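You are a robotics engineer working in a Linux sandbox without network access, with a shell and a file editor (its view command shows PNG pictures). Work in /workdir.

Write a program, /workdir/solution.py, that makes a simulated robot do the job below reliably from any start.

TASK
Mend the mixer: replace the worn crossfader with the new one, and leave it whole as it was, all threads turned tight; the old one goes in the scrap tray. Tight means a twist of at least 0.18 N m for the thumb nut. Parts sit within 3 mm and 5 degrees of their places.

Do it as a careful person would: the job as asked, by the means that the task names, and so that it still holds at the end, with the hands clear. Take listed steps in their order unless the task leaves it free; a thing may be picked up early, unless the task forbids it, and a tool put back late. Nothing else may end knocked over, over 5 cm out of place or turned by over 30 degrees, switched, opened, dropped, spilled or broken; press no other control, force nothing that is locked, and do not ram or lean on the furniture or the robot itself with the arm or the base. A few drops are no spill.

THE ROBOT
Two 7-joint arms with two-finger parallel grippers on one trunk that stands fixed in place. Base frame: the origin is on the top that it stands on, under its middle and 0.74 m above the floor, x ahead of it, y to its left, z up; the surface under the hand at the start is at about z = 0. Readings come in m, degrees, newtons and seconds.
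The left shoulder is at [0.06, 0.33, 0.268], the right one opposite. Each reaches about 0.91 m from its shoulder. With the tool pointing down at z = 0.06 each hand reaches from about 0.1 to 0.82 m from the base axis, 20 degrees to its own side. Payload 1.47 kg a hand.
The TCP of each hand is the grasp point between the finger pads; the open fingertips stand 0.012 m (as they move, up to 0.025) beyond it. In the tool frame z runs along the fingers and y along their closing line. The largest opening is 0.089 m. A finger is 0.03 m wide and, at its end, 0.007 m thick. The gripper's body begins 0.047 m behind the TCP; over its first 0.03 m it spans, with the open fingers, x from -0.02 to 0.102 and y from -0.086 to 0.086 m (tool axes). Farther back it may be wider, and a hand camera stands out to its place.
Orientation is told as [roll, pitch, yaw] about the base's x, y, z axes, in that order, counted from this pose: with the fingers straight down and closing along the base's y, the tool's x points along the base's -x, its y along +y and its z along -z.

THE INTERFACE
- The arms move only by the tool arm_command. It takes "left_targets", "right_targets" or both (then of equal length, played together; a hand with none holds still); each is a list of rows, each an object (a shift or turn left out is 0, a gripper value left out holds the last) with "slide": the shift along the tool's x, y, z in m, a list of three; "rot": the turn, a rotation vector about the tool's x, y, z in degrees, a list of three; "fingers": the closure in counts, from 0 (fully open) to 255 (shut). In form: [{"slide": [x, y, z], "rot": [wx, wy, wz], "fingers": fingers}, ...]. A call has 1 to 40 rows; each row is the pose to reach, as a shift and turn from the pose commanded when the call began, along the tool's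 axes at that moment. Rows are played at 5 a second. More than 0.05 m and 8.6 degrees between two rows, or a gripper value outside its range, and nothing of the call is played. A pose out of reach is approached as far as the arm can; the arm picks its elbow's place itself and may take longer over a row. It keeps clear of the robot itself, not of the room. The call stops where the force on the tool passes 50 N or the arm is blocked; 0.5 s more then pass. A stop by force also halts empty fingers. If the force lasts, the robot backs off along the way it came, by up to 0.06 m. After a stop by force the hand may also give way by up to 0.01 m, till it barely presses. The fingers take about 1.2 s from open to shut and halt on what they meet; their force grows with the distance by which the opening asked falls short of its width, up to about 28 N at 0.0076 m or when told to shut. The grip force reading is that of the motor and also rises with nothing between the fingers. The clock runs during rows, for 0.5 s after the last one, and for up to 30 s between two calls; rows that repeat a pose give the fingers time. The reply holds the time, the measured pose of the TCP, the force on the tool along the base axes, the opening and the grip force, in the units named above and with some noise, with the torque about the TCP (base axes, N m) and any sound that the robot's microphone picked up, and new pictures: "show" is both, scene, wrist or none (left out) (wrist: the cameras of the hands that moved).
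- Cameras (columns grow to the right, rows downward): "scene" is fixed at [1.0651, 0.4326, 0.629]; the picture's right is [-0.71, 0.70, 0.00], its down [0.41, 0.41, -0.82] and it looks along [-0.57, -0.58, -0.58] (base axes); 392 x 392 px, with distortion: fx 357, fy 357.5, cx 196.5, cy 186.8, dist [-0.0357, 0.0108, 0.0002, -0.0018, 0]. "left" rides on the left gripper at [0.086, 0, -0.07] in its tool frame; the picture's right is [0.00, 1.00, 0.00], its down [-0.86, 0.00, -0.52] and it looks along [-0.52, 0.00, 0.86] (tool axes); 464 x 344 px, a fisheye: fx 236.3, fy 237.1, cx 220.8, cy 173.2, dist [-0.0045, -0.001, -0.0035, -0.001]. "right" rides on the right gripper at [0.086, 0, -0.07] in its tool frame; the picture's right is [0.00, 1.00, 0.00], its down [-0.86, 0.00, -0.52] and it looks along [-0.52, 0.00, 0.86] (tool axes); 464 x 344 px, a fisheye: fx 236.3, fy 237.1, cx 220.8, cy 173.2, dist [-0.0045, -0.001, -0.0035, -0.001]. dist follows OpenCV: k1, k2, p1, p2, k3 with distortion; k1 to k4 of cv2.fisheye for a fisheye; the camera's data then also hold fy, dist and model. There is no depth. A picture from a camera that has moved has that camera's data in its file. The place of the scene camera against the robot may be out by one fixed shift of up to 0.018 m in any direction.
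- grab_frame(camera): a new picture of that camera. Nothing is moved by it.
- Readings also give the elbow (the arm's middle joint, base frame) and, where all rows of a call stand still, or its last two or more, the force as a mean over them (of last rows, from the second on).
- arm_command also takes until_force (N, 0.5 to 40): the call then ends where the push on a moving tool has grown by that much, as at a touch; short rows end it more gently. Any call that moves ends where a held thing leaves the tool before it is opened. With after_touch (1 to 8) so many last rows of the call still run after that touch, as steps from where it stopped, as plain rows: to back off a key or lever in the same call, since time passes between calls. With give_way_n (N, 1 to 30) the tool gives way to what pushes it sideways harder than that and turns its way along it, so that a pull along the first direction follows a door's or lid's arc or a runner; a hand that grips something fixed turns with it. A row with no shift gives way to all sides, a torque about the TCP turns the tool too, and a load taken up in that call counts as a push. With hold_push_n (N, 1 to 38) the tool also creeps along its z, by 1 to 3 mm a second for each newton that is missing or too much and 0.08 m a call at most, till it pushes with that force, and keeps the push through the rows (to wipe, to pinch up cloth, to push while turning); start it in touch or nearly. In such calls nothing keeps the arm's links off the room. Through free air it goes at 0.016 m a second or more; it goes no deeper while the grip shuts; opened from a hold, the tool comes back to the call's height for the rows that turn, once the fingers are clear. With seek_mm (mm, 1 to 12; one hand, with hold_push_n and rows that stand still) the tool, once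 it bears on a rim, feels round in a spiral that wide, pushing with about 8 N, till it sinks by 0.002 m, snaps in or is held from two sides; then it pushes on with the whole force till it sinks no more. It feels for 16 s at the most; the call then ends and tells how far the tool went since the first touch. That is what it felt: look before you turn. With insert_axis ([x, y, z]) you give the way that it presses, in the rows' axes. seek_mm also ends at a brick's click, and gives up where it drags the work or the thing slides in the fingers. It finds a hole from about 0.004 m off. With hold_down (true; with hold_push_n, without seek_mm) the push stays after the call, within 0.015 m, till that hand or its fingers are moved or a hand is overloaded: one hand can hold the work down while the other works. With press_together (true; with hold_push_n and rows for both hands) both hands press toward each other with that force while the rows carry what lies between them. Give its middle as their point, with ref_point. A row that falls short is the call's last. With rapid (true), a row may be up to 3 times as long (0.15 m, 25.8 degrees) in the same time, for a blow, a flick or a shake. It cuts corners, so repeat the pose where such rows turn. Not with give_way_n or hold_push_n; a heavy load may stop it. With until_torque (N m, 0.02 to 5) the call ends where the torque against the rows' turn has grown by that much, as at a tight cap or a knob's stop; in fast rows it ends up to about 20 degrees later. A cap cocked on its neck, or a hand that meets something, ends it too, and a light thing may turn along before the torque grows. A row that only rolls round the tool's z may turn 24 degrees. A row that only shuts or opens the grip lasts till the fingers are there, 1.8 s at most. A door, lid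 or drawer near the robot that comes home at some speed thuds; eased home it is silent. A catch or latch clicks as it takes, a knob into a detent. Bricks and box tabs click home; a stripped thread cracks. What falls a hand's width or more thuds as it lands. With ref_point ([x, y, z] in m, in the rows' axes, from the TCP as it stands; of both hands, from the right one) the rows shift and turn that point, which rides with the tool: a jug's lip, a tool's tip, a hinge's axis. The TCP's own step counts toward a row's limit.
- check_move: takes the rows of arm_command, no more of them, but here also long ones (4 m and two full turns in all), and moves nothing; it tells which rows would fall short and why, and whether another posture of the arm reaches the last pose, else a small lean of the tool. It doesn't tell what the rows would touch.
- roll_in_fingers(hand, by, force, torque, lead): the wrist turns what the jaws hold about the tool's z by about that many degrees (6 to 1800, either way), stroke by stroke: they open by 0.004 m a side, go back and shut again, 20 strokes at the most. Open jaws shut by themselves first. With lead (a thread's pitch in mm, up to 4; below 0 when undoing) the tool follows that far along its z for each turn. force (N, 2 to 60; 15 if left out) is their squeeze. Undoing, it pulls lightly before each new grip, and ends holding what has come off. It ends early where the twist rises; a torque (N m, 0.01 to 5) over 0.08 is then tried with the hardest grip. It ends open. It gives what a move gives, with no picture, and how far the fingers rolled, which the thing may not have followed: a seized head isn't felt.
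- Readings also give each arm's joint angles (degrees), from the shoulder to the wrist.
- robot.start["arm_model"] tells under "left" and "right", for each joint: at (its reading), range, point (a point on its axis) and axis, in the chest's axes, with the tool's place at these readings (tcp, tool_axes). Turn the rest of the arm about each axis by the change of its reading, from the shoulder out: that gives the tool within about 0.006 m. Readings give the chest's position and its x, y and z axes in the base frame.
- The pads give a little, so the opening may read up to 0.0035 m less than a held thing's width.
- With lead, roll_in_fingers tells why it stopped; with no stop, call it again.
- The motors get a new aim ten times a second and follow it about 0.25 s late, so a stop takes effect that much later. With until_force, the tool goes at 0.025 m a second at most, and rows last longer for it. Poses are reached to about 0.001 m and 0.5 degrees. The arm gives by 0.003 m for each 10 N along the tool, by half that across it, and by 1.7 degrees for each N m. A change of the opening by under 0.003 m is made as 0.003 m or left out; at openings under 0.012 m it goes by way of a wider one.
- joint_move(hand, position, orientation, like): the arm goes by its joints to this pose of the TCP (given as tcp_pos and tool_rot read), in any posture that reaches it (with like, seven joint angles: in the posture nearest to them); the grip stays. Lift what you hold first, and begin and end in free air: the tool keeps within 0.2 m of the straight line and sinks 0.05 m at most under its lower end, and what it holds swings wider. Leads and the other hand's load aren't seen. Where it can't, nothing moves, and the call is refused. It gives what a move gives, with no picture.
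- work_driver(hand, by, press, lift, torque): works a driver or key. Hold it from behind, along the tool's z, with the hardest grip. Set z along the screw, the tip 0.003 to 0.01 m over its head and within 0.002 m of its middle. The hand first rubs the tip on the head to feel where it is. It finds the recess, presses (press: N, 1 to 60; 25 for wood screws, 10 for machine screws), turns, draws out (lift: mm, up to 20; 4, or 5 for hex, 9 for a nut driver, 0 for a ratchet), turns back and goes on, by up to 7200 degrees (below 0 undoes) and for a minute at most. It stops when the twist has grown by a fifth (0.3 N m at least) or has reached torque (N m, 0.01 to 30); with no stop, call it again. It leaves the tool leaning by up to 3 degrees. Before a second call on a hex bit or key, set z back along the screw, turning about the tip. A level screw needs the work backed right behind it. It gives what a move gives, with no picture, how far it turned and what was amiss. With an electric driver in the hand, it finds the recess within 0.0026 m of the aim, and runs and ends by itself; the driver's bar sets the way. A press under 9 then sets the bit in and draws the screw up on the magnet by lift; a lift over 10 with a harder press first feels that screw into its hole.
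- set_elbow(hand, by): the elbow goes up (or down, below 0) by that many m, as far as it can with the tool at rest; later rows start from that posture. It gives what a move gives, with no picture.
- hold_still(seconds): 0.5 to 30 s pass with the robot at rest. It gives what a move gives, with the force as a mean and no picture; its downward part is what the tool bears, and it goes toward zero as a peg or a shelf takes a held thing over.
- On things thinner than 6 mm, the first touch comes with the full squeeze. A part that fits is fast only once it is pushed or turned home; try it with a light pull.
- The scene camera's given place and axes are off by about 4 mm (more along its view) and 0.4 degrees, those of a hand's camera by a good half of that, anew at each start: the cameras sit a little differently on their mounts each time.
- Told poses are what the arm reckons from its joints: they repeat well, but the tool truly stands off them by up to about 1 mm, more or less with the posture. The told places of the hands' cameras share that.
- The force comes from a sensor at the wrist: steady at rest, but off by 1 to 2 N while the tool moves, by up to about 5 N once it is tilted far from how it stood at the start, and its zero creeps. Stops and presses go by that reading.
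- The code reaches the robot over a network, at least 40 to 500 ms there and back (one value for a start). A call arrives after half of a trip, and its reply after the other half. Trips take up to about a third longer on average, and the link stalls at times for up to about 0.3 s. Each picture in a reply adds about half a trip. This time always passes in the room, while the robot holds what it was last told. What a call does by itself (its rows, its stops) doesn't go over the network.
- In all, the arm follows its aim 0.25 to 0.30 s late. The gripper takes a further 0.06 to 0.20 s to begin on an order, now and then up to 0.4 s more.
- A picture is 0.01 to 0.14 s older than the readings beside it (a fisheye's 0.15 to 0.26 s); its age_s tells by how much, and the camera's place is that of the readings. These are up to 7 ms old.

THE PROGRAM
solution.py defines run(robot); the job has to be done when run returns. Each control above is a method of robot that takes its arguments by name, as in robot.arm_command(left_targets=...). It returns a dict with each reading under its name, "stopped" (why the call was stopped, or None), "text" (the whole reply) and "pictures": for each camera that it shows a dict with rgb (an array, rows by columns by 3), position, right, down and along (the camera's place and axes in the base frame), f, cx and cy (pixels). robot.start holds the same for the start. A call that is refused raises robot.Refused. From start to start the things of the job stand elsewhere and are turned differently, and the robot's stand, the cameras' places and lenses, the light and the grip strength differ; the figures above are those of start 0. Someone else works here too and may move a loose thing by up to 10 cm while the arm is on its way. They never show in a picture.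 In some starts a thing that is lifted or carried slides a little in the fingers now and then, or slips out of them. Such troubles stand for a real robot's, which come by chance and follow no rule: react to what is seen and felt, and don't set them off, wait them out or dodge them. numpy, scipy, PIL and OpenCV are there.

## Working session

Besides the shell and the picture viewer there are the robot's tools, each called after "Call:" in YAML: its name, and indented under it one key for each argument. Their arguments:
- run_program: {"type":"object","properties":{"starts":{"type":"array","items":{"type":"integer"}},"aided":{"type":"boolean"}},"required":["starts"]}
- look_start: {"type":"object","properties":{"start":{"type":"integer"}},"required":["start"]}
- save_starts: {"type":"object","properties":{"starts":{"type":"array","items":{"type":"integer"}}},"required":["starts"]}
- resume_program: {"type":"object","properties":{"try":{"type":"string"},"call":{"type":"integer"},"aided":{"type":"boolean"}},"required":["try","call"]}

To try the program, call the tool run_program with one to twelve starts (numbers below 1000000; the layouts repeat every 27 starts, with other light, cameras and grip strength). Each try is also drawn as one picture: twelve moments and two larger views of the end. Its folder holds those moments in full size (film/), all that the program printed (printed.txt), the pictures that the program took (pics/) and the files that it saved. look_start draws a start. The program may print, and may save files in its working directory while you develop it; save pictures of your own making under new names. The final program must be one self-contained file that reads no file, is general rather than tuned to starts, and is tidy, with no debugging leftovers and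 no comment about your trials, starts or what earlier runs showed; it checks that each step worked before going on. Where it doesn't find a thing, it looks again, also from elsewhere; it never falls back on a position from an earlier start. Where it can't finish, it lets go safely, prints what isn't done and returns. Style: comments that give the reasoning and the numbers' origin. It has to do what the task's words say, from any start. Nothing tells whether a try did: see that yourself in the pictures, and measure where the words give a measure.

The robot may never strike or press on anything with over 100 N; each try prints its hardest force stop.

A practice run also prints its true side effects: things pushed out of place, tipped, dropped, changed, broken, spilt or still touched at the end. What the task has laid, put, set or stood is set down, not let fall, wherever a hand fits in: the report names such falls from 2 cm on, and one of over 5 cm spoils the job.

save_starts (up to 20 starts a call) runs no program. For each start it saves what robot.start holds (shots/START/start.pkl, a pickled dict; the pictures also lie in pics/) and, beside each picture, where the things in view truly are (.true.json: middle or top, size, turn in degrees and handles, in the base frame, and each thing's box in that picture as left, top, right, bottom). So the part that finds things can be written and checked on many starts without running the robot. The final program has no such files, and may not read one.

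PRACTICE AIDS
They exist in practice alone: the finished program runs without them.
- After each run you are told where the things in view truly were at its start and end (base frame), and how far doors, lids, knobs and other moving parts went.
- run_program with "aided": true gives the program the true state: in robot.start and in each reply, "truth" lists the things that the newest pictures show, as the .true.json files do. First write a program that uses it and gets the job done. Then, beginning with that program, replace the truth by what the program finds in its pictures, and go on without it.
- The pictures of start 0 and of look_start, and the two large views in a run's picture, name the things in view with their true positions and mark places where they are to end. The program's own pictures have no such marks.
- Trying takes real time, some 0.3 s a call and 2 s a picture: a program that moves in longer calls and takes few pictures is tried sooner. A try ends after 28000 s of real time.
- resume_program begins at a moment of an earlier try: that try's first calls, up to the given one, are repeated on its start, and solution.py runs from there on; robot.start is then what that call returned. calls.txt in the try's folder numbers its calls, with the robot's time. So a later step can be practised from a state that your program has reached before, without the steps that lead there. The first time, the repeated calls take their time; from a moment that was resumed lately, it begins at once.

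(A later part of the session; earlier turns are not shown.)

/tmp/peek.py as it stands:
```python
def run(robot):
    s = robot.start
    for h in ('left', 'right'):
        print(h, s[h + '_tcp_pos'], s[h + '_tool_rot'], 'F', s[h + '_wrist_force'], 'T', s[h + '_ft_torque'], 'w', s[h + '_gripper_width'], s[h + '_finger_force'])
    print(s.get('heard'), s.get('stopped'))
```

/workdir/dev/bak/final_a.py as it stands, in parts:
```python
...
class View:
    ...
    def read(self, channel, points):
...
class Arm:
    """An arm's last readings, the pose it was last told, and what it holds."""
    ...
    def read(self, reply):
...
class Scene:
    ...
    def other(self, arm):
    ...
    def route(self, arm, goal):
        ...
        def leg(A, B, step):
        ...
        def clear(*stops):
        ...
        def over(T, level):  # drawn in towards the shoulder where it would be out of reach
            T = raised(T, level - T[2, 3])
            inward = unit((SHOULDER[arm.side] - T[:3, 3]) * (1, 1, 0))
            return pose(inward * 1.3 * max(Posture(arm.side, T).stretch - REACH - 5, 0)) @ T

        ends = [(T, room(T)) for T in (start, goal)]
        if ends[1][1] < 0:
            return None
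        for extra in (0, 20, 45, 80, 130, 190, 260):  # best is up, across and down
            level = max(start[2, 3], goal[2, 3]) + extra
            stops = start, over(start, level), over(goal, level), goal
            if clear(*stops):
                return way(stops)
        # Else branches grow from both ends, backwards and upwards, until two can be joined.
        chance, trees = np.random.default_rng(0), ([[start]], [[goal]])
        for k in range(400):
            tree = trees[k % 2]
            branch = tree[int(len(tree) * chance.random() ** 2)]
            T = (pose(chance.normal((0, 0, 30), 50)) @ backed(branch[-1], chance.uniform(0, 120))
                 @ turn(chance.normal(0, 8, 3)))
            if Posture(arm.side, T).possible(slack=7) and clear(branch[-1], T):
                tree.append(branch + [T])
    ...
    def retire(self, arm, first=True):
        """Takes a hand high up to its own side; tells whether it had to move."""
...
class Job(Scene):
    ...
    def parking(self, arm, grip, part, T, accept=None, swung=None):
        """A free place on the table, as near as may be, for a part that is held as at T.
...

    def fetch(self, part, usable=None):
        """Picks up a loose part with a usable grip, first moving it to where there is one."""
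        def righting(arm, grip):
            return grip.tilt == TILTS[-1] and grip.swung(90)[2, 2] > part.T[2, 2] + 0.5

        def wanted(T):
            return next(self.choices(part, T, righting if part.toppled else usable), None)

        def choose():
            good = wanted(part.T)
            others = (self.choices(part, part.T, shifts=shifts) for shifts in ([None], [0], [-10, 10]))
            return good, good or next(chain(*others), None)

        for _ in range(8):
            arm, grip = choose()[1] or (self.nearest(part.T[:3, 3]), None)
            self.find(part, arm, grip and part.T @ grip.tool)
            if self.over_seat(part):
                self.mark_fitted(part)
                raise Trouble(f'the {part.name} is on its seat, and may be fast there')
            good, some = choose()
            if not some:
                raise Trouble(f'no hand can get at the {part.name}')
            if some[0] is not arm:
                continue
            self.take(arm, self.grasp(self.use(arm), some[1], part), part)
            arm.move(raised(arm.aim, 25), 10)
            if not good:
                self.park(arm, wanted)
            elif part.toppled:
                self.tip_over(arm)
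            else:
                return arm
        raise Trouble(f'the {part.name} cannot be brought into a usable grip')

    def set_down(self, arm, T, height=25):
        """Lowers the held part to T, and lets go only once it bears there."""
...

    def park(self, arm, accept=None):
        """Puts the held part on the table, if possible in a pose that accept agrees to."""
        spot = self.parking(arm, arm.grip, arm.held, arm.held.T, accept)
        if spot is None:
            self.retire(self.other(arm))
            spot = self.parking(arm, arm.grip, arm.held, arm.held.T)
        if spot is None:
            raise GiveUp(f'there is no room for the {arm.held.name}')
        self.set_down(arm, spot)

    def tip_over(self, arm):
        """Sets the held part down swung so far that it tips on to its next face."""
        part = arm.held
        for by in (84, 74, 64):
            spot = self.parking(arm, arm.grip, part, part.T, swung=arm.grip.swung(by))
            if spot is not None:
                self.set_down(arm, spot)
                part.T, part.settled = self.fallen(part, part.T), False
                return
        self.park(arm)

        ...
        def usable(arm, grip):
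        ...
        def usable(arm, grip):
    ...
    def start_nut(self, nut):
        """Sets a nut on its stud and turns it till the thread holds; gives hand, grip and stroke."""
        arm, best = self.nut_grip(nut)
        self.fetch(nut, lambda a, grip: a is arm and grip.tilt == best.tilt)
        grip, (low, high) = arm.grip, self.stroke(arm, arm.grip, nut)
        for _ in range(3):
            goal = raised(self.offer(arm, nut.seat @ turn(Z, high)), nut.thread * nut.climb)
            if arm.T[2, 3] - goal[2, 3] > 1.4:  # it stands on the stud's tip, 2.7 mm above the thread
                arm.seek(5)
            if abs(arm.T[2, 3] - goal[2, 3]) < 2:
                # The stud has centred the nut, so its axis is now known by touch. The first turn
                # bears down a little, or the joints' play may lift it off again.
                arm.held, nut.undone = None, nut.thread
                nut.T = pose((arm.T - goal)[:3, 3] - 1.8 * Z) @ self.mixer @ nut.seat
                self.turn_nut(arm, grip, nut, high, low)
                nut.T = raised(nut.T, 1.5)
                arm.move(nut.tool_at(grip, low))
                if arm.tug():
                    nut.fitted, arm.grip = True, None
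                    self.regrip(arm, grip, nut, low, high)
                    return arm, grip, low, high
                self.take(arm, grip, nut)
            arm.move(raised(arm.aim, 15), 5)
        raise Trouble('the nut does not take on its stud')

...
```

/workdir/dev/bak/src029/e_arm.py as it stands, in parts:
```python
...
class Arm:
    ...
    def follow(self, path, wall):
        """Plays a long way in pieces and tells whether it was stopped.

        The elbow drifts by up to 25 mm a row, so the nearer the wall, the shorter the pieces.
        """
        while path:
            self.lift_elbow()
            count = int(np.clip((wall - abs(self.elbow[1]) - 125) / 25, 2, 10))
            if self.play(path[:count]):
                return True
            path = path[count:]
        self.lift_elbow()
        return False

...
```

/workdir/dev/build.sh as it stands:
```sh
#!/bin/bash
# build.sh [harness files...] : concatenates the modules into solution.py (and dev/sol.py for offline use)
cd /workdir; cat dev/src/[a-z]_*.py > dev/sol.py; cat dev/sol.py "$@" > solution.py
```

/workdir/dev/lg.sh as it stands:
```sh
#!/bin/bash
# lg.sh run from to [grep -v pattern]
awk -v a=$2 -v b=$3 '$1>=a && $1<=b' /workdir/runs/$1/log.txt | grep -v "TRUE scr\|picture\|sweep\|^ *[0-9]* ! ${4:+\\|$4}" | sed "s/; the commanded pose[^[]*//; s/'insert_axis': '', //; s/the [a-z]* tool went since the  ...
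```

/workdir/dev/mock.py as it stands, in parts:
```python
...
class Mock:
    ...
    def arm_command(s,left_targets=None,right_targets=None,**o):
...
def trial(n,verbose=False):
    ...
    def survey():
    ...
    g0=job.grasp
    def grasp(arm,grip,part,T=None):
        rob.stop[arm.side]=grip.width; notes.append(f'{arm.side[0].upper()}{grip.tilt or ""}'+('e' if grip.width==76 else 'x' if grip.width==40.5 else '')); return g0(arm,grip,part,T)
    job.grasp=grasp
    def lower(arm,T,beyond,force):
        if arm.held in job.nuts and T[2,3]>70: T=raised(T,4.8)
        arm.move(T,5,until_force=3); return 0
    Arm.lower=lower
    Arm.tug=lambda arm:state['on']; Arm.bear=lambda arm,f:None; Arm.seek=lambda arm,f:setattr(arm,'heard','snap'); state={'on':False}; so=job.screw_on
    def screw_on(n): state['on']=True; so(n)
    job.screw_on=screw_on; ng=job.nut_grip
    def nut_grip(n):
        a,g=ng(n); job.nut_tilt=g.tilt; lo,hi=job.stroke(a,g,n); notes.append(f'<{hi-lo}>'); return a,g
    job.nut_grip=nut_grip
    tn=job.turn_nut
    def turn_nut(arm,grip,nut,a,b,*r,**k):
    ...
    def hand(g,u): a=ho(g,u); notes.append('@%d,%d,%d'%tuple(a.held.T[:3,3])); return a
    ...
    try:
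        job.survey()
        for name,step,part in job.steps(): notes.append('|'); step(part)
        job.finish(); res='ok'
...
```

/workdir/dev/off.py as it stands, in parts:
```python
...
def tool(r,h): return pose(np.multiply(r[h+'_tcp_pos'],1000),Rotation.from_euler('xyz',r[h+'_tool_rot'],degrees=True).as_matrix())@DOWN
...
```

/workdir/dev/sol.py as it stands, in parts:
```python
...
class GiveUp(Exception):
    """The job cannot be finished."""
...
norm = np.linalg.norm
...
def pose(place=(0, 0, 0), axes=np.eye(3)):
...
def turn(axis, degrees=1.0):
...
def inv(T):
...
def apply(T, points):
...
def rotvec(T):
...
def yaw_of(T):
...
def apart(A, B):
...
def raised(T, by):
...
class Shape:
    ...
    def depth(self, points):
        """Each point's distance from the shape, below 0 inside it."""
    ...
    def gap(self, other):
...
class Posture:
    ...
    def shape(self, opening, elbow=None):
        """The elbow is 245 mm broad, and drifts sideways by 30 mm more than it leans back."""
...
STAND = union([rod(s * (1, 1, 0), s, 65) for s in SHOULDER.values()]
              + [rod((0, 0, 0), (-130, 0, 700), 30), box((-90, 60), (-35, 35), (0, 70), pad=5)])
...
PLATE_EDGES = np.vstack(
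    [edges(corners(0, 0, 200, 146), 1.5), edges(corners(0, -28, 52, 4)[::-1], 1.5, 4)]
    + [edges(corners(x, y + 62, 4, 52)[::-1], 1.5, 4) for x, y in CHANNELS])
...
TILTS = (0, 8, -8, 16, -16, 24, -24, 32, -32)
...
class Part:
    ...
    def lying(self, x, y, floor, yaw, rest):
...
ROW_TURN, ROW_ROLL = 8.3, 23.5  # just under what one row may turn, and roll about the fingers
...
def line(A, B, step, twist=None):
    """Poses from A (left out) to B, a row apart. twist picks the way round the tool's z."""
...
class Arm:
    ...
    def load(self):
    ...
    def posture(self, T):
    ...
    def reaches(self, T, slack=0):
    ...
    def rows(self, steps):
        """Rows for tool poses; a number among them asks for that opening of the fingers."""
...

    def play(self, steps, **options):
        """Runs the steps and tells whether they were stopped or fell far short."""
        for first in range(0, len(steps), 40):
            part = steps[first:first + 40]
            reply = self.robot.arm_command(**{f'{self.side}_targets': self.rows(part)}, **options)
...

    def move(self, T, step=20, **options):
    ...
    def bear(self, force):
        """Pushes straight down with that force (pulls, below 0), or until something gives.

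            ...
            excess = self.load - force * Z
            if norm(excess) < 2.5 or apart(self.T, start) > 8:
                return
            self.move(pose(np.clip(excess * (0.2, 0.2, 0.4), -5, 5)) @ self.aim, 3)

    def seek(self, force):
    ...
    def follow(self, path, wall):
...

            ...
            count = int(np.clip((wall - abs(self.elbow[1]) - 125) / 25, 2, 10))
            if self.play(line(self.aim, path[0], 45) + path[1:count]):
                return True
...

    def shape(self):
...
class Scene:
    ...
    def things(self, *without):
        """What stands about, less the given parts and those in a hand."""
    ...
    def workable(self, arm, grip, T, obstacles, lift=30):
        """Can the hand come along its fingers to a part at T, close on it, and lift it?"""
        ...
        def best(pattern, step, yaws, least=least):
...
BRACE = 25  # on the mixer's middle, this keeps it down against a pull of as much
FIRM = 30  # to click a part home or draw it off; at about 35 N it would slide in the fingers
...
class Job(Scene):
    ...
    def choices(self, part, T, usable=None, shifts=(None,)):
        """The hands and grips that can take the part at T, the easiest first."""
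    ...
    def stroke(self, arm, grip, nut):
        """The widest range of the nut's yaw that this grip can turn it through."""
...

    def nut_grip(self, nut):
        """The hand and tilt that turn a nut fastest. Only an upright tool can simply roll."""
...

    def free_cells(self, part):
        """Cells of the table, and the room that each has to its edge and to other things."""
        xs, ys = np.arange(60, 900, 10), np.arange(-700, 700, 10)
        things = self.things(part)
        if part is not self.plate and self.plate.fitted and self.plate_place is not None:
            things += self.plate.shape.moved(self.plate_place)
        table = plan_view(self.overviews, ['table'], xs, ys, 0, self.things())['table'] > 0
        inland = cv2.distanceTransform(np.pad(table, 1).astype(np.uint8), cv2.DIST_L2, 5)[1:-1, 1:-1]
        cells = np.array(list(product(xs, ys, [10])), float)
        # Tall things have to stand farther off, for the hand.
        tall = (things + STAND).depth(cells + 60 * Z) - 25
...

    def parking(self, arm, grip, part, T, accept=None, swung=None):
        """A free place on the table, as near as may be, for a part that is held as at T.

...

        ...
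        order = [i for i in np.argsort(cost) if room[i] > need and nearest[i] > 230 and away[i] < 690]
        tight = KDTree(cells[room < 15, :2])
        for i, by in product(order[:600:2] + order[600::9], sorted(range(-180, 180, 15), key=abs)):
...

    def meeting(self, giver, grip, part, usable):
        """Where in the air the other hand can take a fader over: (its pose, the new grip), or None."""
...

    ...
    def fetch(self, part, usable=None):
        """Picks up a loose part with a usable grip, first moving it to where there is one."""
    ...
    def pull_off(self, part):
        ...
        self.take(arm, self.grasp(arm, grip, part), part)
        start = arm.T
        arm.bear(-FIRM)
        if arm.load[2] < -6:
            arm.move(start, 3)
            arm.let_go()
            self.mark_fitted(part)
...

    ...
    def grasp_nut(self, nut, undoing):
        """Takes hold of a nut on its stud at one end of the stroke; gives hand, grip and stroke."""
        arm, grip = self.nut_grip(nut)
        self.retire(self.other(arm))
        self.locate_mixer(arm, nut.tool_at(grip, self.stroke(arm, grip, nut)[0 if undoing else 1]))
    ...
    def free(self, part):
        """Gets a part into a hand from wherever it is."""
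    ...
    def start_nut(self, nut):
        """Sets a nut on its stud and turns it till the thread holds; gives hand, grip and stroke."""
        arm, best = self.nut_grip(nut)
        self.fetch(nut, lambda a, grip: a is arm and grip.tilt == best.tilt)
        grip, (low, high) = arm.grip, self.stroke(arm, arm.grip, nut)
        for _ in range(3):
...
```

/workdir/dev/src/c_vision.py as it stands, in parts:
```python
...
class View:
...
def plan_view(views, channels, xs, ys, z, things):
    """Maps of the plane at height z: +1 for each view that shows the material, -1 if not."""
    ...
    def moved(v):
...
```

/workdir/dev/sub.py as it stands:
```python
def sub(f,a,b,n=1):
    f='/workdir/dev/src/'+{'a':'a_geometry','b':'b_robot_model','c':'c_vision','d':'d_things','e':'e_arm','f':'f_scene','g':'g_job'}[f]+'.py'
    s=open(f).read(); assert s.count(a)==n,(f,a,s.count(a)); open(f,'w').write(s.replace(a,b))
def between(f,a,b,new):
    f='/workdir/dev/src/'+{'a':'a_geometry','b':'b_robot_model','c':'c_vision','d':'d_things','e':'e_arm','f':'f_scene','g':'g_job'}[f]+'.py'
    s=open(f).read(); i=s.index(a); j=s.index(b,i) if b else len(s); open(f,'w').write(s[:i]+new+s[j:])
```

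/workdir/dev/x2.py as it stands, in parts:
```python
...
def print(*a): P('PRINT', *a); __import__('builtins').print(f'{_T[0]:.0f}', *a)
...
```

```bash
cd /workdir; cp /tmp/peek.py solution.py; dev/lg.sh 033_start220 186 222 | cut -c1-150; awk '$2>=214 && $2<=222' runs/033_start220/calls.txt
```

```text
 187 #108 l 2r (704.3 28.6 125.9) (-0 8 119) F(0.5 -0.5 0.1) Tz 0.00 w14.0 j7 -40 [('heard', 'pop')]
 189 #109 l 3r (701.7 28.8 152.8) (-0 8 119) F(0.3 -0.2 0.1) Tz -0.01 w14.0 j7 -39 
 189 > park left
 189 parking left channel fader cap grip(w14 (2.0 0.0 22.3) z(-0.14 0.00 -0.99)) (520.0 380.0 8.5) yaw 88.7 cpu 0.8
 189 > set_down left (520.0 380.0 8.5) yaw 88.7
 192 #110 l 10r (581.3 264.2 153.0) (-0 8 98) F(0.6 -0.2 -0.3) Tz -0.01 w14.0 j7 -83 
 194 #111 l 6r (521.3 381.6 152.9) (0 8 89) F(0.5 -0.2 0.3) Tz -0.01 w14.0 j7 -107 
 196 #112 l 4r (521.5 381.7 58.0) (-0 8 89) F(0.8 -0.3 0.1) Tz -0.01 w14.0 j7 -111 
 199 #113 l 12r (521.4 381.9 31.3) (0 8 88) F(0.6 -0.3 0.6) Tz -0.01 w14.0 j7 -113 {'until_force': 3.5} row 10: TOUCH
 200 #114 l 1r (521.4 381.9 31.2) (0 8 89) F(0.6 0.0 0.2) Tz -0.01 w28.4 j7 -113 
 202 #115 l 3r (521.4 385.9 61.1) (-0 8 89) F(0.6 0.0 0.4) Tz -0.02 w28.4 j7 -112 
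 202 > put_aside channel fader cap
 202 > pull_off channel fader cap
 205 #116 l 5r (539.1 351.8 159.9) (0 7 92) F(0.4 -0.2 0.4) Tz 0.00 w28.4 j7 -98 
 207 #117 l 6r (640.9 142.4 159.6) (1 1 115) F(0.6 -0.3 -0.1) Tz 0.00 w28.4 j7 -48 
 208 #118 l 3r (657.5 108.9 139.3) (0 -0 119) F(0.4 0.1 -0.4) Tz 0.00 w28.4 j7 -41 
 209 #119 l 1r (658.3 108.4 139.6) (0 -0 119) F(0.7 -0.2 0.1) Tz 0.00 w28.4 j7 -41 
 210 #120 l 1r (658.2 108.5 139.8) (-0 0 119) F(0.3 -0.3 0.1) Tz 0.00 w28.4 j7 -41 
 211 #121 l 1r (658.2 108.5 139.6) (-0 0 119) F(0.4 -0.3 0.0) Tz 0.00 w28.4 j7 -41 
 211 view 16 left
 211 mixer (656.5 55.8 0.0) yaw 118.6 share 0.51 n 94 
 211 > grasp left grip(w14 (0.0 0.0 19.6) z(0.00 0.00 -1.00)) channel fader cap
 212 #123 l 1r (657.6 109.1 140.6) (-0 0 119) F(0.7 -0.2 0.1) Tz 0.00 w28.4 j7 -41 
 213 #124 l 1r (657.8 108.5 139.6) (0 -0 119) F(0.5 -0.3 0.0) Tz 0.00 w28.4 j7 -41 
 215 #125 l 7r (657.2 108.7 105.5) (0 -0 119) F(0.4 -0.2 0.1) Tz 0.01 w28.4 j7 -40 {'until_force': 6} 
 217 #126 l 1r (658.1 109.3 105.7) (-0 -0 119) F(2.6 1.1 -0.2) Tz 0.00 w14.0 j7 -40 
 217 grasped grip(w14 (0.3 0.0 19.2) z(0.00 0.00 -1.00))
 218 #127 l 2r (658.1 109.3 105.7) (-0 -0 119) F(7.3 -0.7 -7.6) Tz 0.00 w14.0 j7 -40 
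 219 #128 l 2r (657.1 109.5 105.8) (0 -0 119) F(6.7 -1.1 -13.3) Tz 0.12 w14.0 j7 -40 
 220 #129 l 2r (660.6 108.1 121.0) (0 -0 118) F(0.3 0.0 0.0) Tz 0.00 w14.0 j7 -41 [('heard', 'pop')]
 221 #130 l 3r (658.1 109.7 147.6) (0 -0 119) F(0.5 -0.4 -0.4) Tz 0.00 w14.0 j7 -41 
 221 > park left
 221 parking left channel fader cap grip(w14 (0.3 0.0 19.2) z(0.00 0.00 -1.00)) (570.0 410.0 8.5) yaw 118.6 cpu 0.8
 221 > set_down left (570.0 410.0 8.5) yaw 118.6
125 215.1 s arm_command
126 216.6 s arm_command
127 217.6 s arm_command
128 218.7 s arm_command
129 219.9 s arm_command
130 221.2 s arm_command
```

Call:
resume_program:
  try: "033_start220"
  call: 128

```text
start 220: the program ran to its end; ended at 219 s after 0 calls; force stops 0; side effects: cf mixer is still touched; cf cap is still touched; picture: runs/039_start220/film.png
truly, at the start (base frame, m): scratch mixer middle [0.658, 0.056, 0.045], turned 119.0 degrees; fader plate middle [0.712, 0.085, 0.085], turned 119.0 degrees; new crossfader middle [0.558, -0.146, 0.009], turned 18.0 degrees; thumb nut middle [0.775, 0.033, 0.082], turned 119.0 degrees; thumb nut middle [0.702, 0.167, 0.082], turned 119.0 degrees; channel fader cap middle [0.702, 0.028, 0.086], turned 119.0 degrees; channel fader cap middle [0.658, 0.109, 0.086], turned 119.0 degrees; crossfader cap middle [0.737, 0.099, 0.086], turned 119.0 degrees; scrap top [0.55, -0.31, 0.004], turned 90.0 degrees; leaflet middle [0.288, -0.024, 0.133], turned 83.0 degrees; scrap tray middle [0.55, -0.31, 0.015], turned 90.0 degrees
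truly, at the end (base frame, m): scratch mixer middle [0.657, 0.056, 0.045], turned 119.0 degrees; fader plate middle [0.711, 0.086, 0.085], turned 119.0 degrees; new crossfader middle [0.558, -0.146, 0.009], turned 18.0 degrees; thumb nut middle [0.774, 0.034, 0.082], turned 119.0 degrees; thumb nut middle [0.701, 0.167, 0.082], turned 119.0 degrees; channel fader cap middle [0.522, 0.379, 0.009], turned 89.0 degrees; channel fader cap middle [0.658, 0.109, 0.086], turned 119.0 degrees; crossfader cap middle [0.68, 0.44, 0.009], turned 119.0 degrees; worn crossfader middle [0.736, 0.1, 0.063], turned 119.0 degrees; scrap top [0.55, -0.31, 0.004], turned 90.0 degrees; leaflet middle [0.288, -0.024, 0.133], turned 83.0 degrees; packing block middle [0.7, -0.29, 0.007], turned 90.0 degrees; scrap tray middle [0.55, -0.31, 0.015], turned 90.0 degrees
left [0.6573, 0.1095, 0.1058] [0.2, -0.5, 118.8] F [6.7, -1.1, -13.3] T [-0.03, -0.13, 0.12] w 0.014 27.9
right [0.5938, 0.0303, 0.0973] [36.9, 0.4, -96.6] F [-0.5, -0.6, 0.9] T [0.03, 0.01, 0.06] w 0.0 22.1
None None
```

```bash
cd /workdir; cp dev/bak/final_a.py solution.py; sed -n 1,166p dev/src/a_geometry.py
```

```text
"""Replace the worn crossfader of the scratch mixer.

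The order is the leaflet's: caps, thumb nuts and plate come off, the worn fader goes
into the scrap tray, the new one goes in, then plate, nuts and caps go back on.

Every thing is looked at just before it is handled, and every grasp and path is checked
against a model of the scene made of boxes. Fits are found by touch. A step that goes
wrong raises Trouble and is begun again from what the cameras then show.

Lengths are mm, angles degrees, forces N, torques N m. A pose is a 4 x 4 matrix.
"""
from contextlib import suppress
from functools import cached_property, lru_cache
from itertools import chain, islice, product

import cv2
import numpy as np
from scipy.spatial import KDTree
from scipy.spatial.transform import Rotation


class Trouble(Exception):
    """A step did not go as meant; it may be tried again."""


class GiveUp(Exception):
    """The job cannot be finished."""


# ------------------------------------------------------------------------ geometry

X, Y, Z = np.eye(3)
norm = np.linalg.norm


def unit(v):
    return v / np.maximum(norm(v, axis=-1, keepdims=True), 1e-9)


def pose(place=(0, 0, 0), axes=np.eye(3)):
    T = np.eye(4)
    T[:3, :3], T[:3, 3] = axes, place
    return T


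def turn(axis, degrees=1.0):
    return pose(axes=cv2.Rodrigues(np.radians(degrees * np.asarray(axis, float)))[0])


def at(x, y, z=0, yaw=0):
    return pose((x, y, z)) @ turn(Z, yaw)


def inv(T):
    return pose(-T[:3, :3].T @ T[:3, 3], T[:3, :3].T)


def apply(T, points):
    return np.asarray(points) @ T[:3, :3].T + T[:3, 3]


def rotvec(T):
    return Rotation.from_matrix(T[:3, :3]).as_rotvec(degrees=True)


def yaw_of(T):
    return np.degrees(np.arctan2(T[1, 0], T[0, 0]))


def angle(u, v):
    return np.degrees(np.arccos(np.clip(unit(u) @ unit(v), -1, 1)))


def apart(A, B):
    return norm(A[:3, 3] - B[:3, 3])


def raised(T, by):
    return pose(Z * by) @ T


def backed(T, by):
    """A tool pose drawn back along its fingers."""
    return T @ pose(Z * -by)


def ramp(values, zero, one):
    return np.clip((values - zero) / (one - zero), 0, 1)


class Shape:
    """Boxes, each wrapped in a pad, and balls that cover their surfaces."""

    def __init__(self, frames=(), halves=(), pads=(), balls=()):
        self.frames = np.reshape(frames, (-1, 4, 4))  # these map the world into each box
        self.halves = np.reshape(halves, (-1, 3))
        self.pads = np.asarray(pads, float)
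        self.balls = np.reshape(balls, (-1, 4))  # x, y, z, radius

    def __add__(self, other):
        return Shape(*(np.concatenate([getattr(self, name), getattr(other, name)])
                       for name in ('frames', 'halves', 'pads', 'balls')))

    def moved(self, T):
        balls = self.balls.copy()
        balls[:, :3] = apply(T, balls[:, :3])
        return Shape(self.frames @ inv(T), self.halves, self.pads, balls)

    def local(self, points):
        return self.frames[:, :3, :3] @ points.T + self.frames[:, :3, 3:]

    def depth(self, points):
        """Each point's distance from the shape, below 0 inside it."""
        q = np.abs(self.local(points)) - self.halves[..., None]
        d = np.sqrt((np.maximum(q, 0) ** 2).sum(1)) + np.minimum(q.max(1), 0)
        return (d - self.pads[:, None]).min(0, initial=1e3)

    def gap(self, other):
        return (other.depth(self.balls[:, :3]) - self.balls[:, 3]).min(initial=1e3)

    def bottom(self):
        return (self.balls[:, 2] - self.balls[:, 3]).min()

    def top(self):
        return (self.balls[:, 2] + self.balls[:, 3]).max()

    def hides(self, eye, points, grow=0):
        """Which points lie behind the shape as seen from the eye (a point on it does not)."""
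        hidden = np.zeros(len(points), bool)
        end = 1 - 2 / norm(points - eye, axis=1)
        for frame, half in zip(self.frames, self.halves + self.pads[:, None] + grow):
            start = apply(frame, eye)
            if np.any(np.abs(start) > half):
                way = apply(frame, points) - start + 1e-9
                a, b = (-half - start) / way, (half - start) / way
                hidden |= (np.maximum(np.minimum(a, b).max(1), 0)
                           < np.minimum(np.maximum(a, b).min(1), end))
        return hidden


def box(xs, ys, zs, pad=0, spacing=16):
    low, high = np.sort([xs, ys, zs], axis=1).T
    ticks = [np.linspace(a, b, int(np.ceil((b - a) / spacing)) + 1) for a, b in zip(low, high)]
    points = np.array(list(product(*ticks)))
    points = points[((points == low) | (points == high)).any(1)]
    return Shape(pose(-(low + high) / 2), (high - low) / 2, [pad],
                 np.c_[points, np.full(len(points), pad)])


def block(centre, size, **options):
    return box(*[(c - s / 2, c + s / 2) for c, s in zip(centre, size)], **options)


def rod(a, b, radius):
    a, b = np.asarray(a, float), np.asarray(b, float)
    z = unit(b - a)
    x = np.eye(3)[np.argmin(np.abs(z))]
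    x = unit(x - z * (x @ z))
    y = z[[1, 2, 0]] * x[[2, 0, 1]] - z[[2, 0, 1]] * x[[1, 2, 0]]
    points = np.linspace(a, b, int(2 * norm(b - a) / radius) + 2)
    return Shape(inv(pose((a + b) / 2, np.c_[x, y, z])), (0, 0, norm(b - a) / 2), [radius],
                 np.c_[points, np.full(len(points), radius)])


def union(shapes):
    return sum(shapes, Shape())
```

```bash
cd /workdir; grep -v "arm_command$\|grab_frame$\|set_elbow$" runs/032_start214/calls.txt | head; cat > solution.py <<'EOF'
def run(robot):
    def ok(rows):
        try:
            robot.arm_command(left_targets=rows + rows[-2::-1] + [{'slide': [0, 0, 0]}]); return 'ok'
        except robot.Refused as e:
            return str(e)[:12]
    for s in (0.3, 0.6, 0.9, 1.2, 1.9, 2.5, 4, 6):
        print('side', s, ok([{'slide': [s / 1000, 0, 0], 'rot': [0, 0, 23.5]}]), 'along', ok([{'slide': [0, 0, s / 1000], 'rot': [0, 0, 23.5]}]))
    for t in (0.1, 0.3, 0.45, 0.7, 0.9, 1.5, 3):
        print('tilt', t, ok([{'rot': [t, 0, 23.5]}]))
EOF
```

```text
7 12.0 s joint_move
31 76.4 s joint_move
443 1079.1 s joint_move
```

Call:
run_program:
  starts: [0]
  aided: true

```text
start 0: the program ran to its end; ended at 22 s after 23 calls; force stops 0; side effects: none; picture: runs/040_start0/film.png
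truly, at the start (base frame, m): scratch mixer middle [0.598, 0.094, 0.045], turned 144.0 degrees; fader plate middle [0.634, 0.144, 0.085], turned 144.0 degrees; new crossfader middle [0.584, -0.149, 0.009], turned -137.0 degrees; thumb nut middle [0.713, 0.124, 0.082], turned 144.0 degrees; thumb nut middle [0.59, 0.213, 0.082], turned 144.0 degrees; channel fader cap middle [0.65, 0.088, 0.086], turned 144.0 degrees; channel fader cap middle [0.576, 0.142, 0.086], turned 144.0 degrees; crossfader cap middle [0.651, 0.167, 0.086], turned 144.0 degrees; scrap top [0.55, -0.31, 0.004], turned 90.0 degrees; leaflet middle [0.294, -0.051, 0.133], turned 83.0 degrees; scrap tray middle [0.55, -0.31, 0.015], turned 90.0 degrees
truly, at the end (base frame, m): scratch mixer middle [0.598, 0.094, 0.045], turned 144.0 degrees; fader plate middle [0.634, 0.144, 0.085], turned 144.0 degrees; new crossfader middle [0.584, -0.149, 0.009], turned -137.0 degrees; thumb nut middle [0.713, 0.124, 0.082], turned 144.0 degrees; thumb nut middle [0.59, 0.213, 0.082], turned 144.0 degrees; channel fader cap middle [0.65, 0.088, 0.086], turned 144.0 degrees; channel fader cap middle [0.576, 0.142, 0.086], turned 144.0 degrees; crossfader cap middle [0.651, 0.167, 0.086], turned 144.0 degrees; scrap top [0.55, -0.31, 0.004], turned 90.0 degrees; leaflet middle [0.294, -0.051, 0.133], turned 83.0 degrees; scrap tray middle [0.55, -0.31, 0.015], turned 90.0 degrees
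side 0.3 ok along ok
side 0.6 ok along ok
side 0.9 ok along ok
side 1.2 ok along ok
side 1.9 ok along ok
side 2.5 row 1 steps  along row 1 steps 
side 4 row 1 steps  along row 1 steps 
side 6 row 1 steps  along row 1 steps 
tilt 0.1 ok
tilt 0.3 ok
tilt 0.45 ok
tilt 0.7 ok
tilt 0.9 ok
tilt 1.5 ok
tilt 3 ok
```

```bash
cd /workdir; cp dev/bak/final_a.py solution.py
```

```text
(no output)
```

```bash
cd /workdir; cat > /tmp/ed.py <<'EOF'
import sys; sys.path.insert(0,'/workdir/dev')
from sub import *
# ---- rows that are too long are split
sub('e', '''    def play(self, steps, **options):
        """Runs the steps and tells whether they were stopped or fell far short."""
        for first in range(0, len(steps), 40):
''', '''    def spaced(self, steps):
        """The steps, with poses put in wherever one would be more than a row from the last."""
        last = self.aim
        for step in steps:
            if np.ndim(step):
                spin = rotvec(inv(last) @ step)
                rolls = apart(last, step) < 1.9 and norm(spin[:2]) < 2 and norm(spin) < 24
                yield from [step] if rolls else line(last, step, 45)
                last = step
            else:
                yield step

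    def play(self, steps, **options):
        """Runs the steps and tells whether they were stopped or fell far short."""
        steps = list(self.spaced(steps))
        for first in range(0, len(steps), 40):
''')
sub('e', "self.play(line(self.aim, path[0], 45) + path[1:count])", "self.play(path[:count])")
# ---- pulling
sub('e', '''            if norm(excess) < 2.5 or apart(self.T, start) > 8:
                return
            self.move(pose(np.clip(excess * (0.2, 0.2, 0.4), -5, 5)) @ self.aim, 3)
''', '''            sags = force < 0 and apart(self.T, self.aim) > 19  # the shoulder can lift no more
            if norm(excess) < 2.5 or apart(self.T, start) > 8 or sags:
                return
            self.move(pose(np.clip(excess * (0.2, 0.2, 0.4), -5, 5)) @ self.aim, 3)

    def draw(self, force):
        """Pulls straight up with that force and tells whether the held part came free.

        At full reach the shoulder gives out at 19 N; then a jerk adds the arm's inertia.
        """
        start = self.T
        self.bear(-force)
        if self.load[2] > 4 - force:
            for jerk in (22, 27, 32):
                if self.load[2] < -6:
                    self.move(start, 10)
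                    self.play([raised(start, jerk)] * 2)
        return self.load[2] > -6 and self.T[2, 3] > start[2, 3] + 3
''')
sub('g', '''        start = arm.T
        arm.bear(-FIRM)
        if arm.load[2] < -6:
            arm.move(start, 3)
''', '''        if helper.pressing:  # every stop, even at a touch, takes the push off both hands
            helper.play([helper.aim])
            helper.bear(BRACE)
        start = arm.T
        if not arm.draw(FIRM):
            arm.move(start, 3)
''')
# ---- the nut's hand
between('g', '    def nut_grip(self, nut):', '    def free_cells', '''    def nut_grips(self, nut):
        """The hands and tilts that can turn a nut, fastest first. Only an upright tool can just roll."""
        seat, options = self.mixer @ nut.seat, []
        for arm in self.arms.values():
            for tilt in TILTS:
                grip = nut.grip(np.eye(4), 0, tilt)
                low, high = self.stroke(arm, grip, nut)
                if high - low >= 60:  # a new grip takes some 4 s
                    seconds = 4 / (high - low) + 0.4 / (ROW_TURN if tilt else ROW_ROLL)
                    stretch = arm.posture(seat @ turn(Z, (low + high) / 2) @ grip.tool).stretch
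                    options.append((seconds + abs(stretch - 400) / 1e5 + abs(tilt) / 2000, arm, grip))
        if not options:
            raise GiveUp('no hand can turn a thumb nut')
        return [(arm, grip) for _, arm, grip in sorted(options, key=lambda option: option[0])]

    @cached_property
    def inland(self):
        """Cells of the table that were seen to be bare, and how far each is from one that was not."""
        xs, ys = np.arange(60, 900, 10), np.arange(-700, 700, 10)
        table = plan_view(self.overviews, ['table'], xs, ys, 0, self.things())['table'] > 0
        steps = cv2.distanceTransform(np.pad(table, 1).astype(np.uint8), cv2.DIST_L2, 5)[1:-1, 1:-1]
        return np.array(list(product(xs, ys, [10])), float), 10 * steps.ravel()

''')
between('g', '    def free_cells', '    def parking', '''    def free_cells(self, part):
        """Cells of the table, and the room that each has to its edge and to other things."""
        things, (cells, inland) = self.things(part), self.inland
        if part is not self.plate and self.plate.fitted and self.plate_place is not None:
            things += self.plate.shape.moved(self.plate_place)
        # Tall things have to stand farther off, for the hand.
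        tall = (things + STAND).depth(cells + 60 * Z) - 25
        return cells, np.minimum.reduce([inland, things.depth(cells), tall])

''')
sub('g', "        arm, grip = self.nut_grip(nut)\n", "        arm, grip = self.nut_grips(nut)[0]\n")
sub('g', '''        arm, best = self.nut_grip(nut)
        self.fetch(nut, lambda a, grip: a is arm and grip.tilt == best.tilt)
''', '''        ways = [(arm, grip.tilt) for arm, grip in self.nut_grips(nut)]
        handy = {(arm, grip.tilt) for arm, grip in self.choices(nut, nut.T)}
        ways = [way for way in ways if way in handy and not nut.toppled][:1] or ways
        arm = self.fetch(nut, lambda arm, grip: (arm, grip.tilt) in ways)
''')
# ---- parking
between('g', "        tight = KDTree(cells[room < 15, :2])", "    def meeting", '''        spots = (part.lying(*cells[i, :2], height, yaw_of(T @ inv(rest)) + by, rest)
                 for i in order[:600:2] + order[600::9] for by in sorted(range(-180, 180, 15), key=abs))
        if part is self.plate:  # its corners need room too; the place kept for it comes first
            tight = KDTree(cells[room < 15, :2])
            spots = (spot for spot in spots
                     if tight.query(apply(spot, PLATE_EDGES[::4, :3])[:, :2])[0].min() >= 7)
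            spots = chain([self.plate_place] * (self.plate_place is not None), spots)
        refused = []  # asking is slow, so no spot is offered that is much like a refused one
        for spot in spots:
            if (not any(apart(spot, U) < 50 and spot[:3, 0] @ U[:3, 0] + spot[:3, 1] @ U[:3, 1] > 1.7
                        for U in refused)
                    and arm.reaches(spot @ grip.tool, slack=-12 if swung is None else -2)
                    and arm.posture(spot @ grip.tool).shape(grip.opening).gap(robot) > 20
                    and self.workable(arm, grip, spot, obstacles, lift=90)):
                if accept is None or accept(spot):
                    return spot
                refused.append(spot)
                if len(refused) > 250:
                    break
        return None

''')
EOF
python3 /tmp/ed.py; grep -n "def plan_view" -A22 dev/src/c_vision.py
```

```text
99:def plan_view(views, channels, xs, ys, z, things):
100-    """Maps of the plane at height z: +1 for each view that shows the material, -1 if not."""
101-    points = np.stack(np.broadcast_arrays(xs[:, None], ys[None], z), -1).reshape(-1, 3)
102-    maps = {channel: np.zeros((len(xs), len(ys)), np.float32) for channel in channels}
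103-    for view in [view for view in views if not view.glaring] or views:
104-        seen = view.sees(points, things).reshape(len(xs), len(ys))
105-        uv = view.project(points).reshape(len(xs), len(ys), 2)
106-        for channel in channels:
107-            maps[channel] += seen * (2 * view.sample(channel, uv) - 1)
108-    return maps
109-
110-
111-def peaks(scores, spacing, count):
112-    """The highest cells of a map, that far apart, as (score, i, j)."""
113-    for _ in range(count):
114-        i, j = np.unravel_index(scores.argmax(), scores.shape)
115-        yield scores[i, j], i, j
116-        scores[max(i - spacing, 0):i + spacing + 1, max(j - spacing, 0):j + spacing + 1] = -9
117-
118-
119-def sweep(views, pattern, centre, radius, step, yaws, floor=0, things=Shape(), count=4):
120-    """The places on a level where a pattern fits the views best, as (score, pose).
121-
```

```bash
cd /workdir; cat > /tmp/ed.py <<'EOF'
import sys; sys.path.insert(0,'/workdir/dev')
from sub import *
between('g', "        handy = {(arm, grip.tilt)", "        grip, (low, high) = arm.grip", '''        steepest = abs(ways[0][1]) + 8 * self.failures  # the more upright, the more surely it starts
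        handy = {(arm, grip.tilt) for arm, grip in self.choices(nut, nut.T) if abs(grip.tilt) <= steepest}
        way = next((way for way in ways if way in handy), ways[0])
        arm = self.fetch(nut, lambda arm, grip: (arm, grip.tilt) == way)
''')
between('g', "    def park(self, arm, accept=None):", "    def tip_over", '''    def park(self, arm, accept=None):
        """Puts the held part on the table, if it can in a pose that accept agrees to; tells if so."""
        spot = agreed = self.parking(arm, arm.grip, arm.held, arm.held.T, accept)
        if spot is None:
            self.retire(self.other(arm))
            spot = self.parking(arm, arm.grip, arm.held, arm.held.T)
        if spot is None:
            raise GiveUp(f'there is no room for the {arm.held.name}')
        self.set_down(arm, spot)
        return agreed is not None

''')
sub('g', '''            if not good:
                self.park(arm, wanted)
            elif part.toppled:
                self.tip_over(arm)
            else:
                return arm
''', '''            if good and not part.toppled:
                return arm
            if good:
                self.tip_over(arm)
            elif not self.park(arm, wanted):
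                break
''')
sub('g', "    def fetch(self, part, usable=None):", "    def fetch(self, part, usable=lambda arm, grip: True):")
sub('g', '''        def wanted(T):
            return next(self.choices(part, T, righting if part.toppled else usable), None)
''', '''        def serves(arm, grip):  # that does not hang on where the part lies, so once is enough to ask
            key = arm, grip.tool.tobytes()
            if key not in verdicts:
                verdicts[key] = usable(arm, grip)
            return verdicts[key]

        def wanted(T):
            return next(self.choices(part, T, righting if part.toppled else serves), None)
''')
sub('g', '''        for _ in range(8):
            arm, grip = choose()[1]''', '''        verdicts = {}
        for _ in range(8):
            arm, grip = choose()[1]''')
between('f', "        for extra in (0, 20, 45, 80, 130, 190, 260):", "        # Else branches grow", '''        # Best is up, across and down; next, with a bow forward, round the robot's own columns.
        for bow, extra in product((0, 70, 140), (0, 20, 45, 80, 130, 190, 260)):
            level = max(start[2, 3], goal[2, 3]) + extra
            A, B = over(start, level), over(goal, level)
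            across = [A] + leg(A, B, 7)
            middle = [pose(bow * X) @ across[len(across) // 2]] * (bow > 0)
            stops = start, A, *middle, B, goal
            if clear(*stops):
                return way(stops)
''')
EOF
python3 /tmp/ed.py; sed -i 's/ng=job.nut_grip$/ng=job.nut_grips/; s/a,g=ng(n); job.nut_tilt/r=ng(n); a,g=r[0]; job.nut_tilt/; s/notes.append(f.<{hi-lo}>.); return a,g/notes.append(f"<{hi-lo}>"); return r/; s/job.nut_grip=nut_grip/job.nut_grips=nut_grip/' dev/mock.py
python3 - <<'EOF'
s=open('/workdir/dev/mock.py').read()
s=s.replace("Arm.bear=lambda arm,f:None;","Arm.bear=lambda arm,f:None; Arm.draw=lambda arm,f:True;")
s=s.replace("    try:\n        job.survey()","""    r0=job.route
    def route(arm,goal):
        p=r0(arm,goal)
        if p and max(T[2,3] for T in p)>max(goal[2,3],arm.aim[2,3],300)+20: notes.append('^%d%s'%(max(T[2,3] for T in p),'*' if arm.held else ''))
        return p
    job.route=route
    try:
        job.survey()""")
open('/workdir/dev/mock.py','w').write(s)
EOF
dev/build.sh; cp dev/bak/final_a.py solution.py; nproc; OMP_NUM_THREADS=1 timeout 570 python3 dev/mock.py 25 6 1 4 0 2 3 5
```

```text
2
6 ok 852s cpu 30 | h20s500(-28,25) L|^512 h35s477(-28,55) L|L|<270> R|<270> L|L|h20s500(-28,25) L ^514|R16e L @459,280,90|L|<270> R|<270> L|L|L|L
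25 ok 1167s cpu 40 | h35s241(-28,55) L|^604 h50s223(-40,-120) R|^488 ^512 h65s205(85,25) L|<270> L|<150> R-8|L|h20s400(28,25) ^519 R|L-32x L-8e ^512 R @389,210,89|L|<270> L|<150> R-8|L|R|L
4 ok 1117s cpu 29 | ^512 h20s547(-28,25) L8|^512 h35s493(0,55) L8|L|<80> L24|<270> L|L|^512 h20s547(-28,25) L8 Re @459,-280,90|Re L8 @459,-280,90|L|<80> L24|<270> L|L|L8|L8
1 ok 825s cpu 32 | h20s597(0,25) L|^512 h35s552(0,55) L|L|<270> L|<270> L|^447 L|h20s597(0,25) L ^514|Re L @389,-279,89|L|<270> L|<270> L|L|L|L
2 ok 818s cpu 34 | h65s628(-40,-120) L|^512 h35s619(-28,55) L|L|<270> ^514 L|<270> L|L|h20s545(-85,25) L ^514|Re L @459,-209,90|L|<270> L|<270> L|L|L|L
0 ok 891s cpu 39 | h20s550(0,25) L|^512 h35s472(0,55) L|h35s472(0,55) L|<270> L|<270> ^322 L|L|h20s550(0,25) L Re @460,-210,90|Re L @460,-209,89|L|<270> L|<270> L|L|L|L
5 ok 861s cpu 34 | h20s554(28,25) L|h35s562(28,25) L|^512 h35s498(85,55) L|<270> L|<270> L|L|h20s554(28,25) L ^460|R8x Re L @389,-279,89|L|<270> L|<270> L|L|L|L
3 ok 915s cpu 34 | h20s440(-28,25) L|^512 h35s419(-28,55) R|^512 h35s460(85,55) L|<270> R|<270> L|L|h20s440(-28,25) L ^514|R32x R8e ^512 L @530,279,89|L|<270> R|<270> L|L|R|L
```

```bash
cd /workdir; cat > dev/x7.py <<'EOF'
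import sys; sys.path.insert(0,'/workdir/dev')
import mock; from mock import *
# the left hand is made to seem the best at screwing on, with the nut parked on the far right
ng=Job.nut_grips; mode=sys.argv[1]
def nut_grips(s,n):
    r=ng(s,n)
    if n.fitted and n.undone==0: return r
    return sorted(r,key=lambda o:o[0].side!='left') if mode=='a' else [o for o in r if o[0].side=='left']
Job.nut_grips=nut_grips
pk=Job.parking
def parking(s,*a,**k):
    t=time.process_time(); r=pk(s,*a,**k); print('parking',a[2].name,None if r is None else r[:2,3],round(time.process_time()-t,1)); return r
Job.parking=parking
trial(6,False)
EOF
(OMP_NUM_THREADS=1 timeout 500 python3 dev/x7.py a > /tmp/a.txt 2>&1 &) ; OMP_NUM_THREADS=1 timeout 500 python3 dev/x7.py b; cat /tmp/a.txt | tail -4
```

```text
parking fader plate [690. 310.] 0.3
parking crossfader cap [680. 440.] 0.1
parking channel fader cap [670. 500.] 0.4
parking channel fader cap [620. 450.] 0.3
parking thumb nut [ 650. -290.] 0.0
parking thumb nut [480. -50.] 0.1
parking fader plate [690. 310.] 0.0
parking thumb nut None 26.9
parking thumb nut [ 650. -290.] 0.0
6 FAIL Trouble the thumb nut cannot be brought into a usable grip 562s cpu 53 | h20s500(-28,25) L|^512 h35s477(-28,55) L|L|<270> R|<270> L|L|h20s500(-28,25) L ^514|R16e L @459,280,90|L|<270> R
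parking thumb nut [ 650. -290.] 0.0
parking thumb nut [480. -50.] 0.0
parking fader plate [690. 310.] 0.0
6 ok 852s cpu 28 | h20s500(-28,25) L|^512 h35s477(-28,55) L|L|<270> R|<270> L|L|h20s500(-28,25) L ^514|R16e L @459,280,90|L|<270> R|<270> L|L|L|L
```

Call:
look_start:
  start: 17

```text
time: 0.0
left_tcp_pos: [0.4169, 0.272, 0.3308]
left_tool_rot: [-0.2, 0.1, 0.0]
left_wrist_force: [0.0, 0.0, -0.1]
left_ft_torque: [0.0, 0.0, 0.0]
left_gripper_width: 0.0888
left_finger_force: 0.0
left_joint angles: [68.9, -35.5, -43.9, 121.1, -23.6, 86.3, -147.7]
left_elbow: [0.0439, 0.4729, 0.529]
right_tcp_pos: [0.3187, -0.0359, 0.3719]
right_tool_rot: [0.0, 0.1, 0.0]
right_wrist_force: [0.0, -0.1, -0.1]
right_ft_torque: [0.02, 0.0, 0.0]
right_gripper_width: 0.0888
right_finger_force: 0.0
right_joint angles: [43.4, -16.1, 4.3, 109.8, 1.2, 86.4, -132.5]
right_elbow: [0.035, -0.3489, 0.564]
chest position: [-0.0001, -0.0, 0.2679]
chest axes: [[1.0, 0.0, 0.0], [0.0, 1.0, 0.0], [0.0, 0.0, 1.0]]
pictures: runs/041_start17/pics/000_scene.png, runs/041_start17/pics/000_right.png, runs/041_start17/pics/000_left.png
```

```bash
cd /workdir; python3 - <<'EOF'
import cv2,numpy as np
ims=[cv2.imread(f'runs/041_start17/pics/000_{c}.png') for c in ('scene','right','left')]
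print([i.shape for i in ims])
W=np.zeros((1400,1500,3),np.uint8)
a=cv2.resize(ims[0],(700,700)); W[:700,:700]=a
b=cv2.resize(ims[1],(800,593)); W[:593,700:]=b
c=cv2.resize(ims[2],(800,593)); W[700:1293,700:]=c
cv2.imwrite('v/a.png',W[:1300])
EOF
cat shots/17/pics/000_right.true.json | head -c 1800; ls runs/031_start206/pics | grep png | tr '\n' ' '
```

```text
[(392, 392, 3), (344, 464, 3), (344, 464, 3)]
{"time_s": 0.0, "things": [{"name": "scratch mixer", "centre": [0.616, 0.195, 0.045], "size": [0.2, 0.27, 0.09], "yaw": 133.0, "tilt": 0, "foot_top_z": [0.0, 0.09], "box": [247, 154, 349, 251]}, {"name": "fader plate", "centre": [0.661, 0.236, 0.085], "size": [0.2, 0.146, 0.027], "yaw": 133.0, "tilt": 0, "foot_top_z": [0.072, 0.099], "box": [280, 203, 370, 268]}, {"name": "thumb nut", "centre": [0.735, 0.201, 0.082], "size": [0.026, 0.026, 0.015], "yaw": 133.0, "tilt": 0, "foot_top_z": [0.075, 0.09]}, {"name": "thumb nut", "centre": [0.632, 0.313, 0.082], "size": [0.026, 0.026, 0.015], "yaw": 133.0, "tilt": 0, "foot_top_z": [0.075, 0.09], "box": [351, 229, 363, 240]}, {"name": "channel fader cap", "centre": [0.666, 0.178, 0.086], "size": [0.022, 0.014, 0.017], "yaw": 133.0, "tilt": 0, "foot_top_z": [0.078, 0.095]}, {"name": "channel fader cap", "centre": [0.604, 0.246, 0.086], "size": [0.022, 0.014, 0.017], "yaw": 133.0, "tilt": 0, "foot_top_z": [0.078, 0.095], "box": [332, 223, 345, 236]}, {"name": "crossfader cap", "centre": [0.682, 0.255, 0.086], "size": [0.014, 0.022, 0.017], "yaw": 133.0, "tilt": 0, "foot_top_z": [0.078, 0.095]}, {"name": "worn crossfader", "centre": [0.682, 0.255, 0.063], "size": [0.076, 0.018, 0.047], "yaw": 133.0, "tilt": 0, "foot_top_z": [0.039, 0.087]}, {"name": "scrap", "top": [0.55, -0.11, 0.004], "size": [0.144, 0.104], "yaw": 90.0}, {"name":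 "leaflet", "centre": [0.63, -0.144, 0.115], "size": [0.42, 0.193, 0.265], "yaw": -59.0, "tilt": 93, "foot_top_z": [-0.016, 0.245], "box": [56, 141, 283, 282]}, {"name": "scrap tray", "centre": [0.55, -0.11, 0.015], "size": [0.15, 0.11, 0.03], "yaw": 90.0, "tilt": 0, "foot_top_z": [0.0, 0.03], "box": [153, 173, 221, 216]}]}000_left.png 000_right.png 000_scene.png 011_left.png 013_right.png 014_scene.png 017_left.png 019_right.png 020_scene.png 023_left.png 025_right.png 026_scene.png 
```

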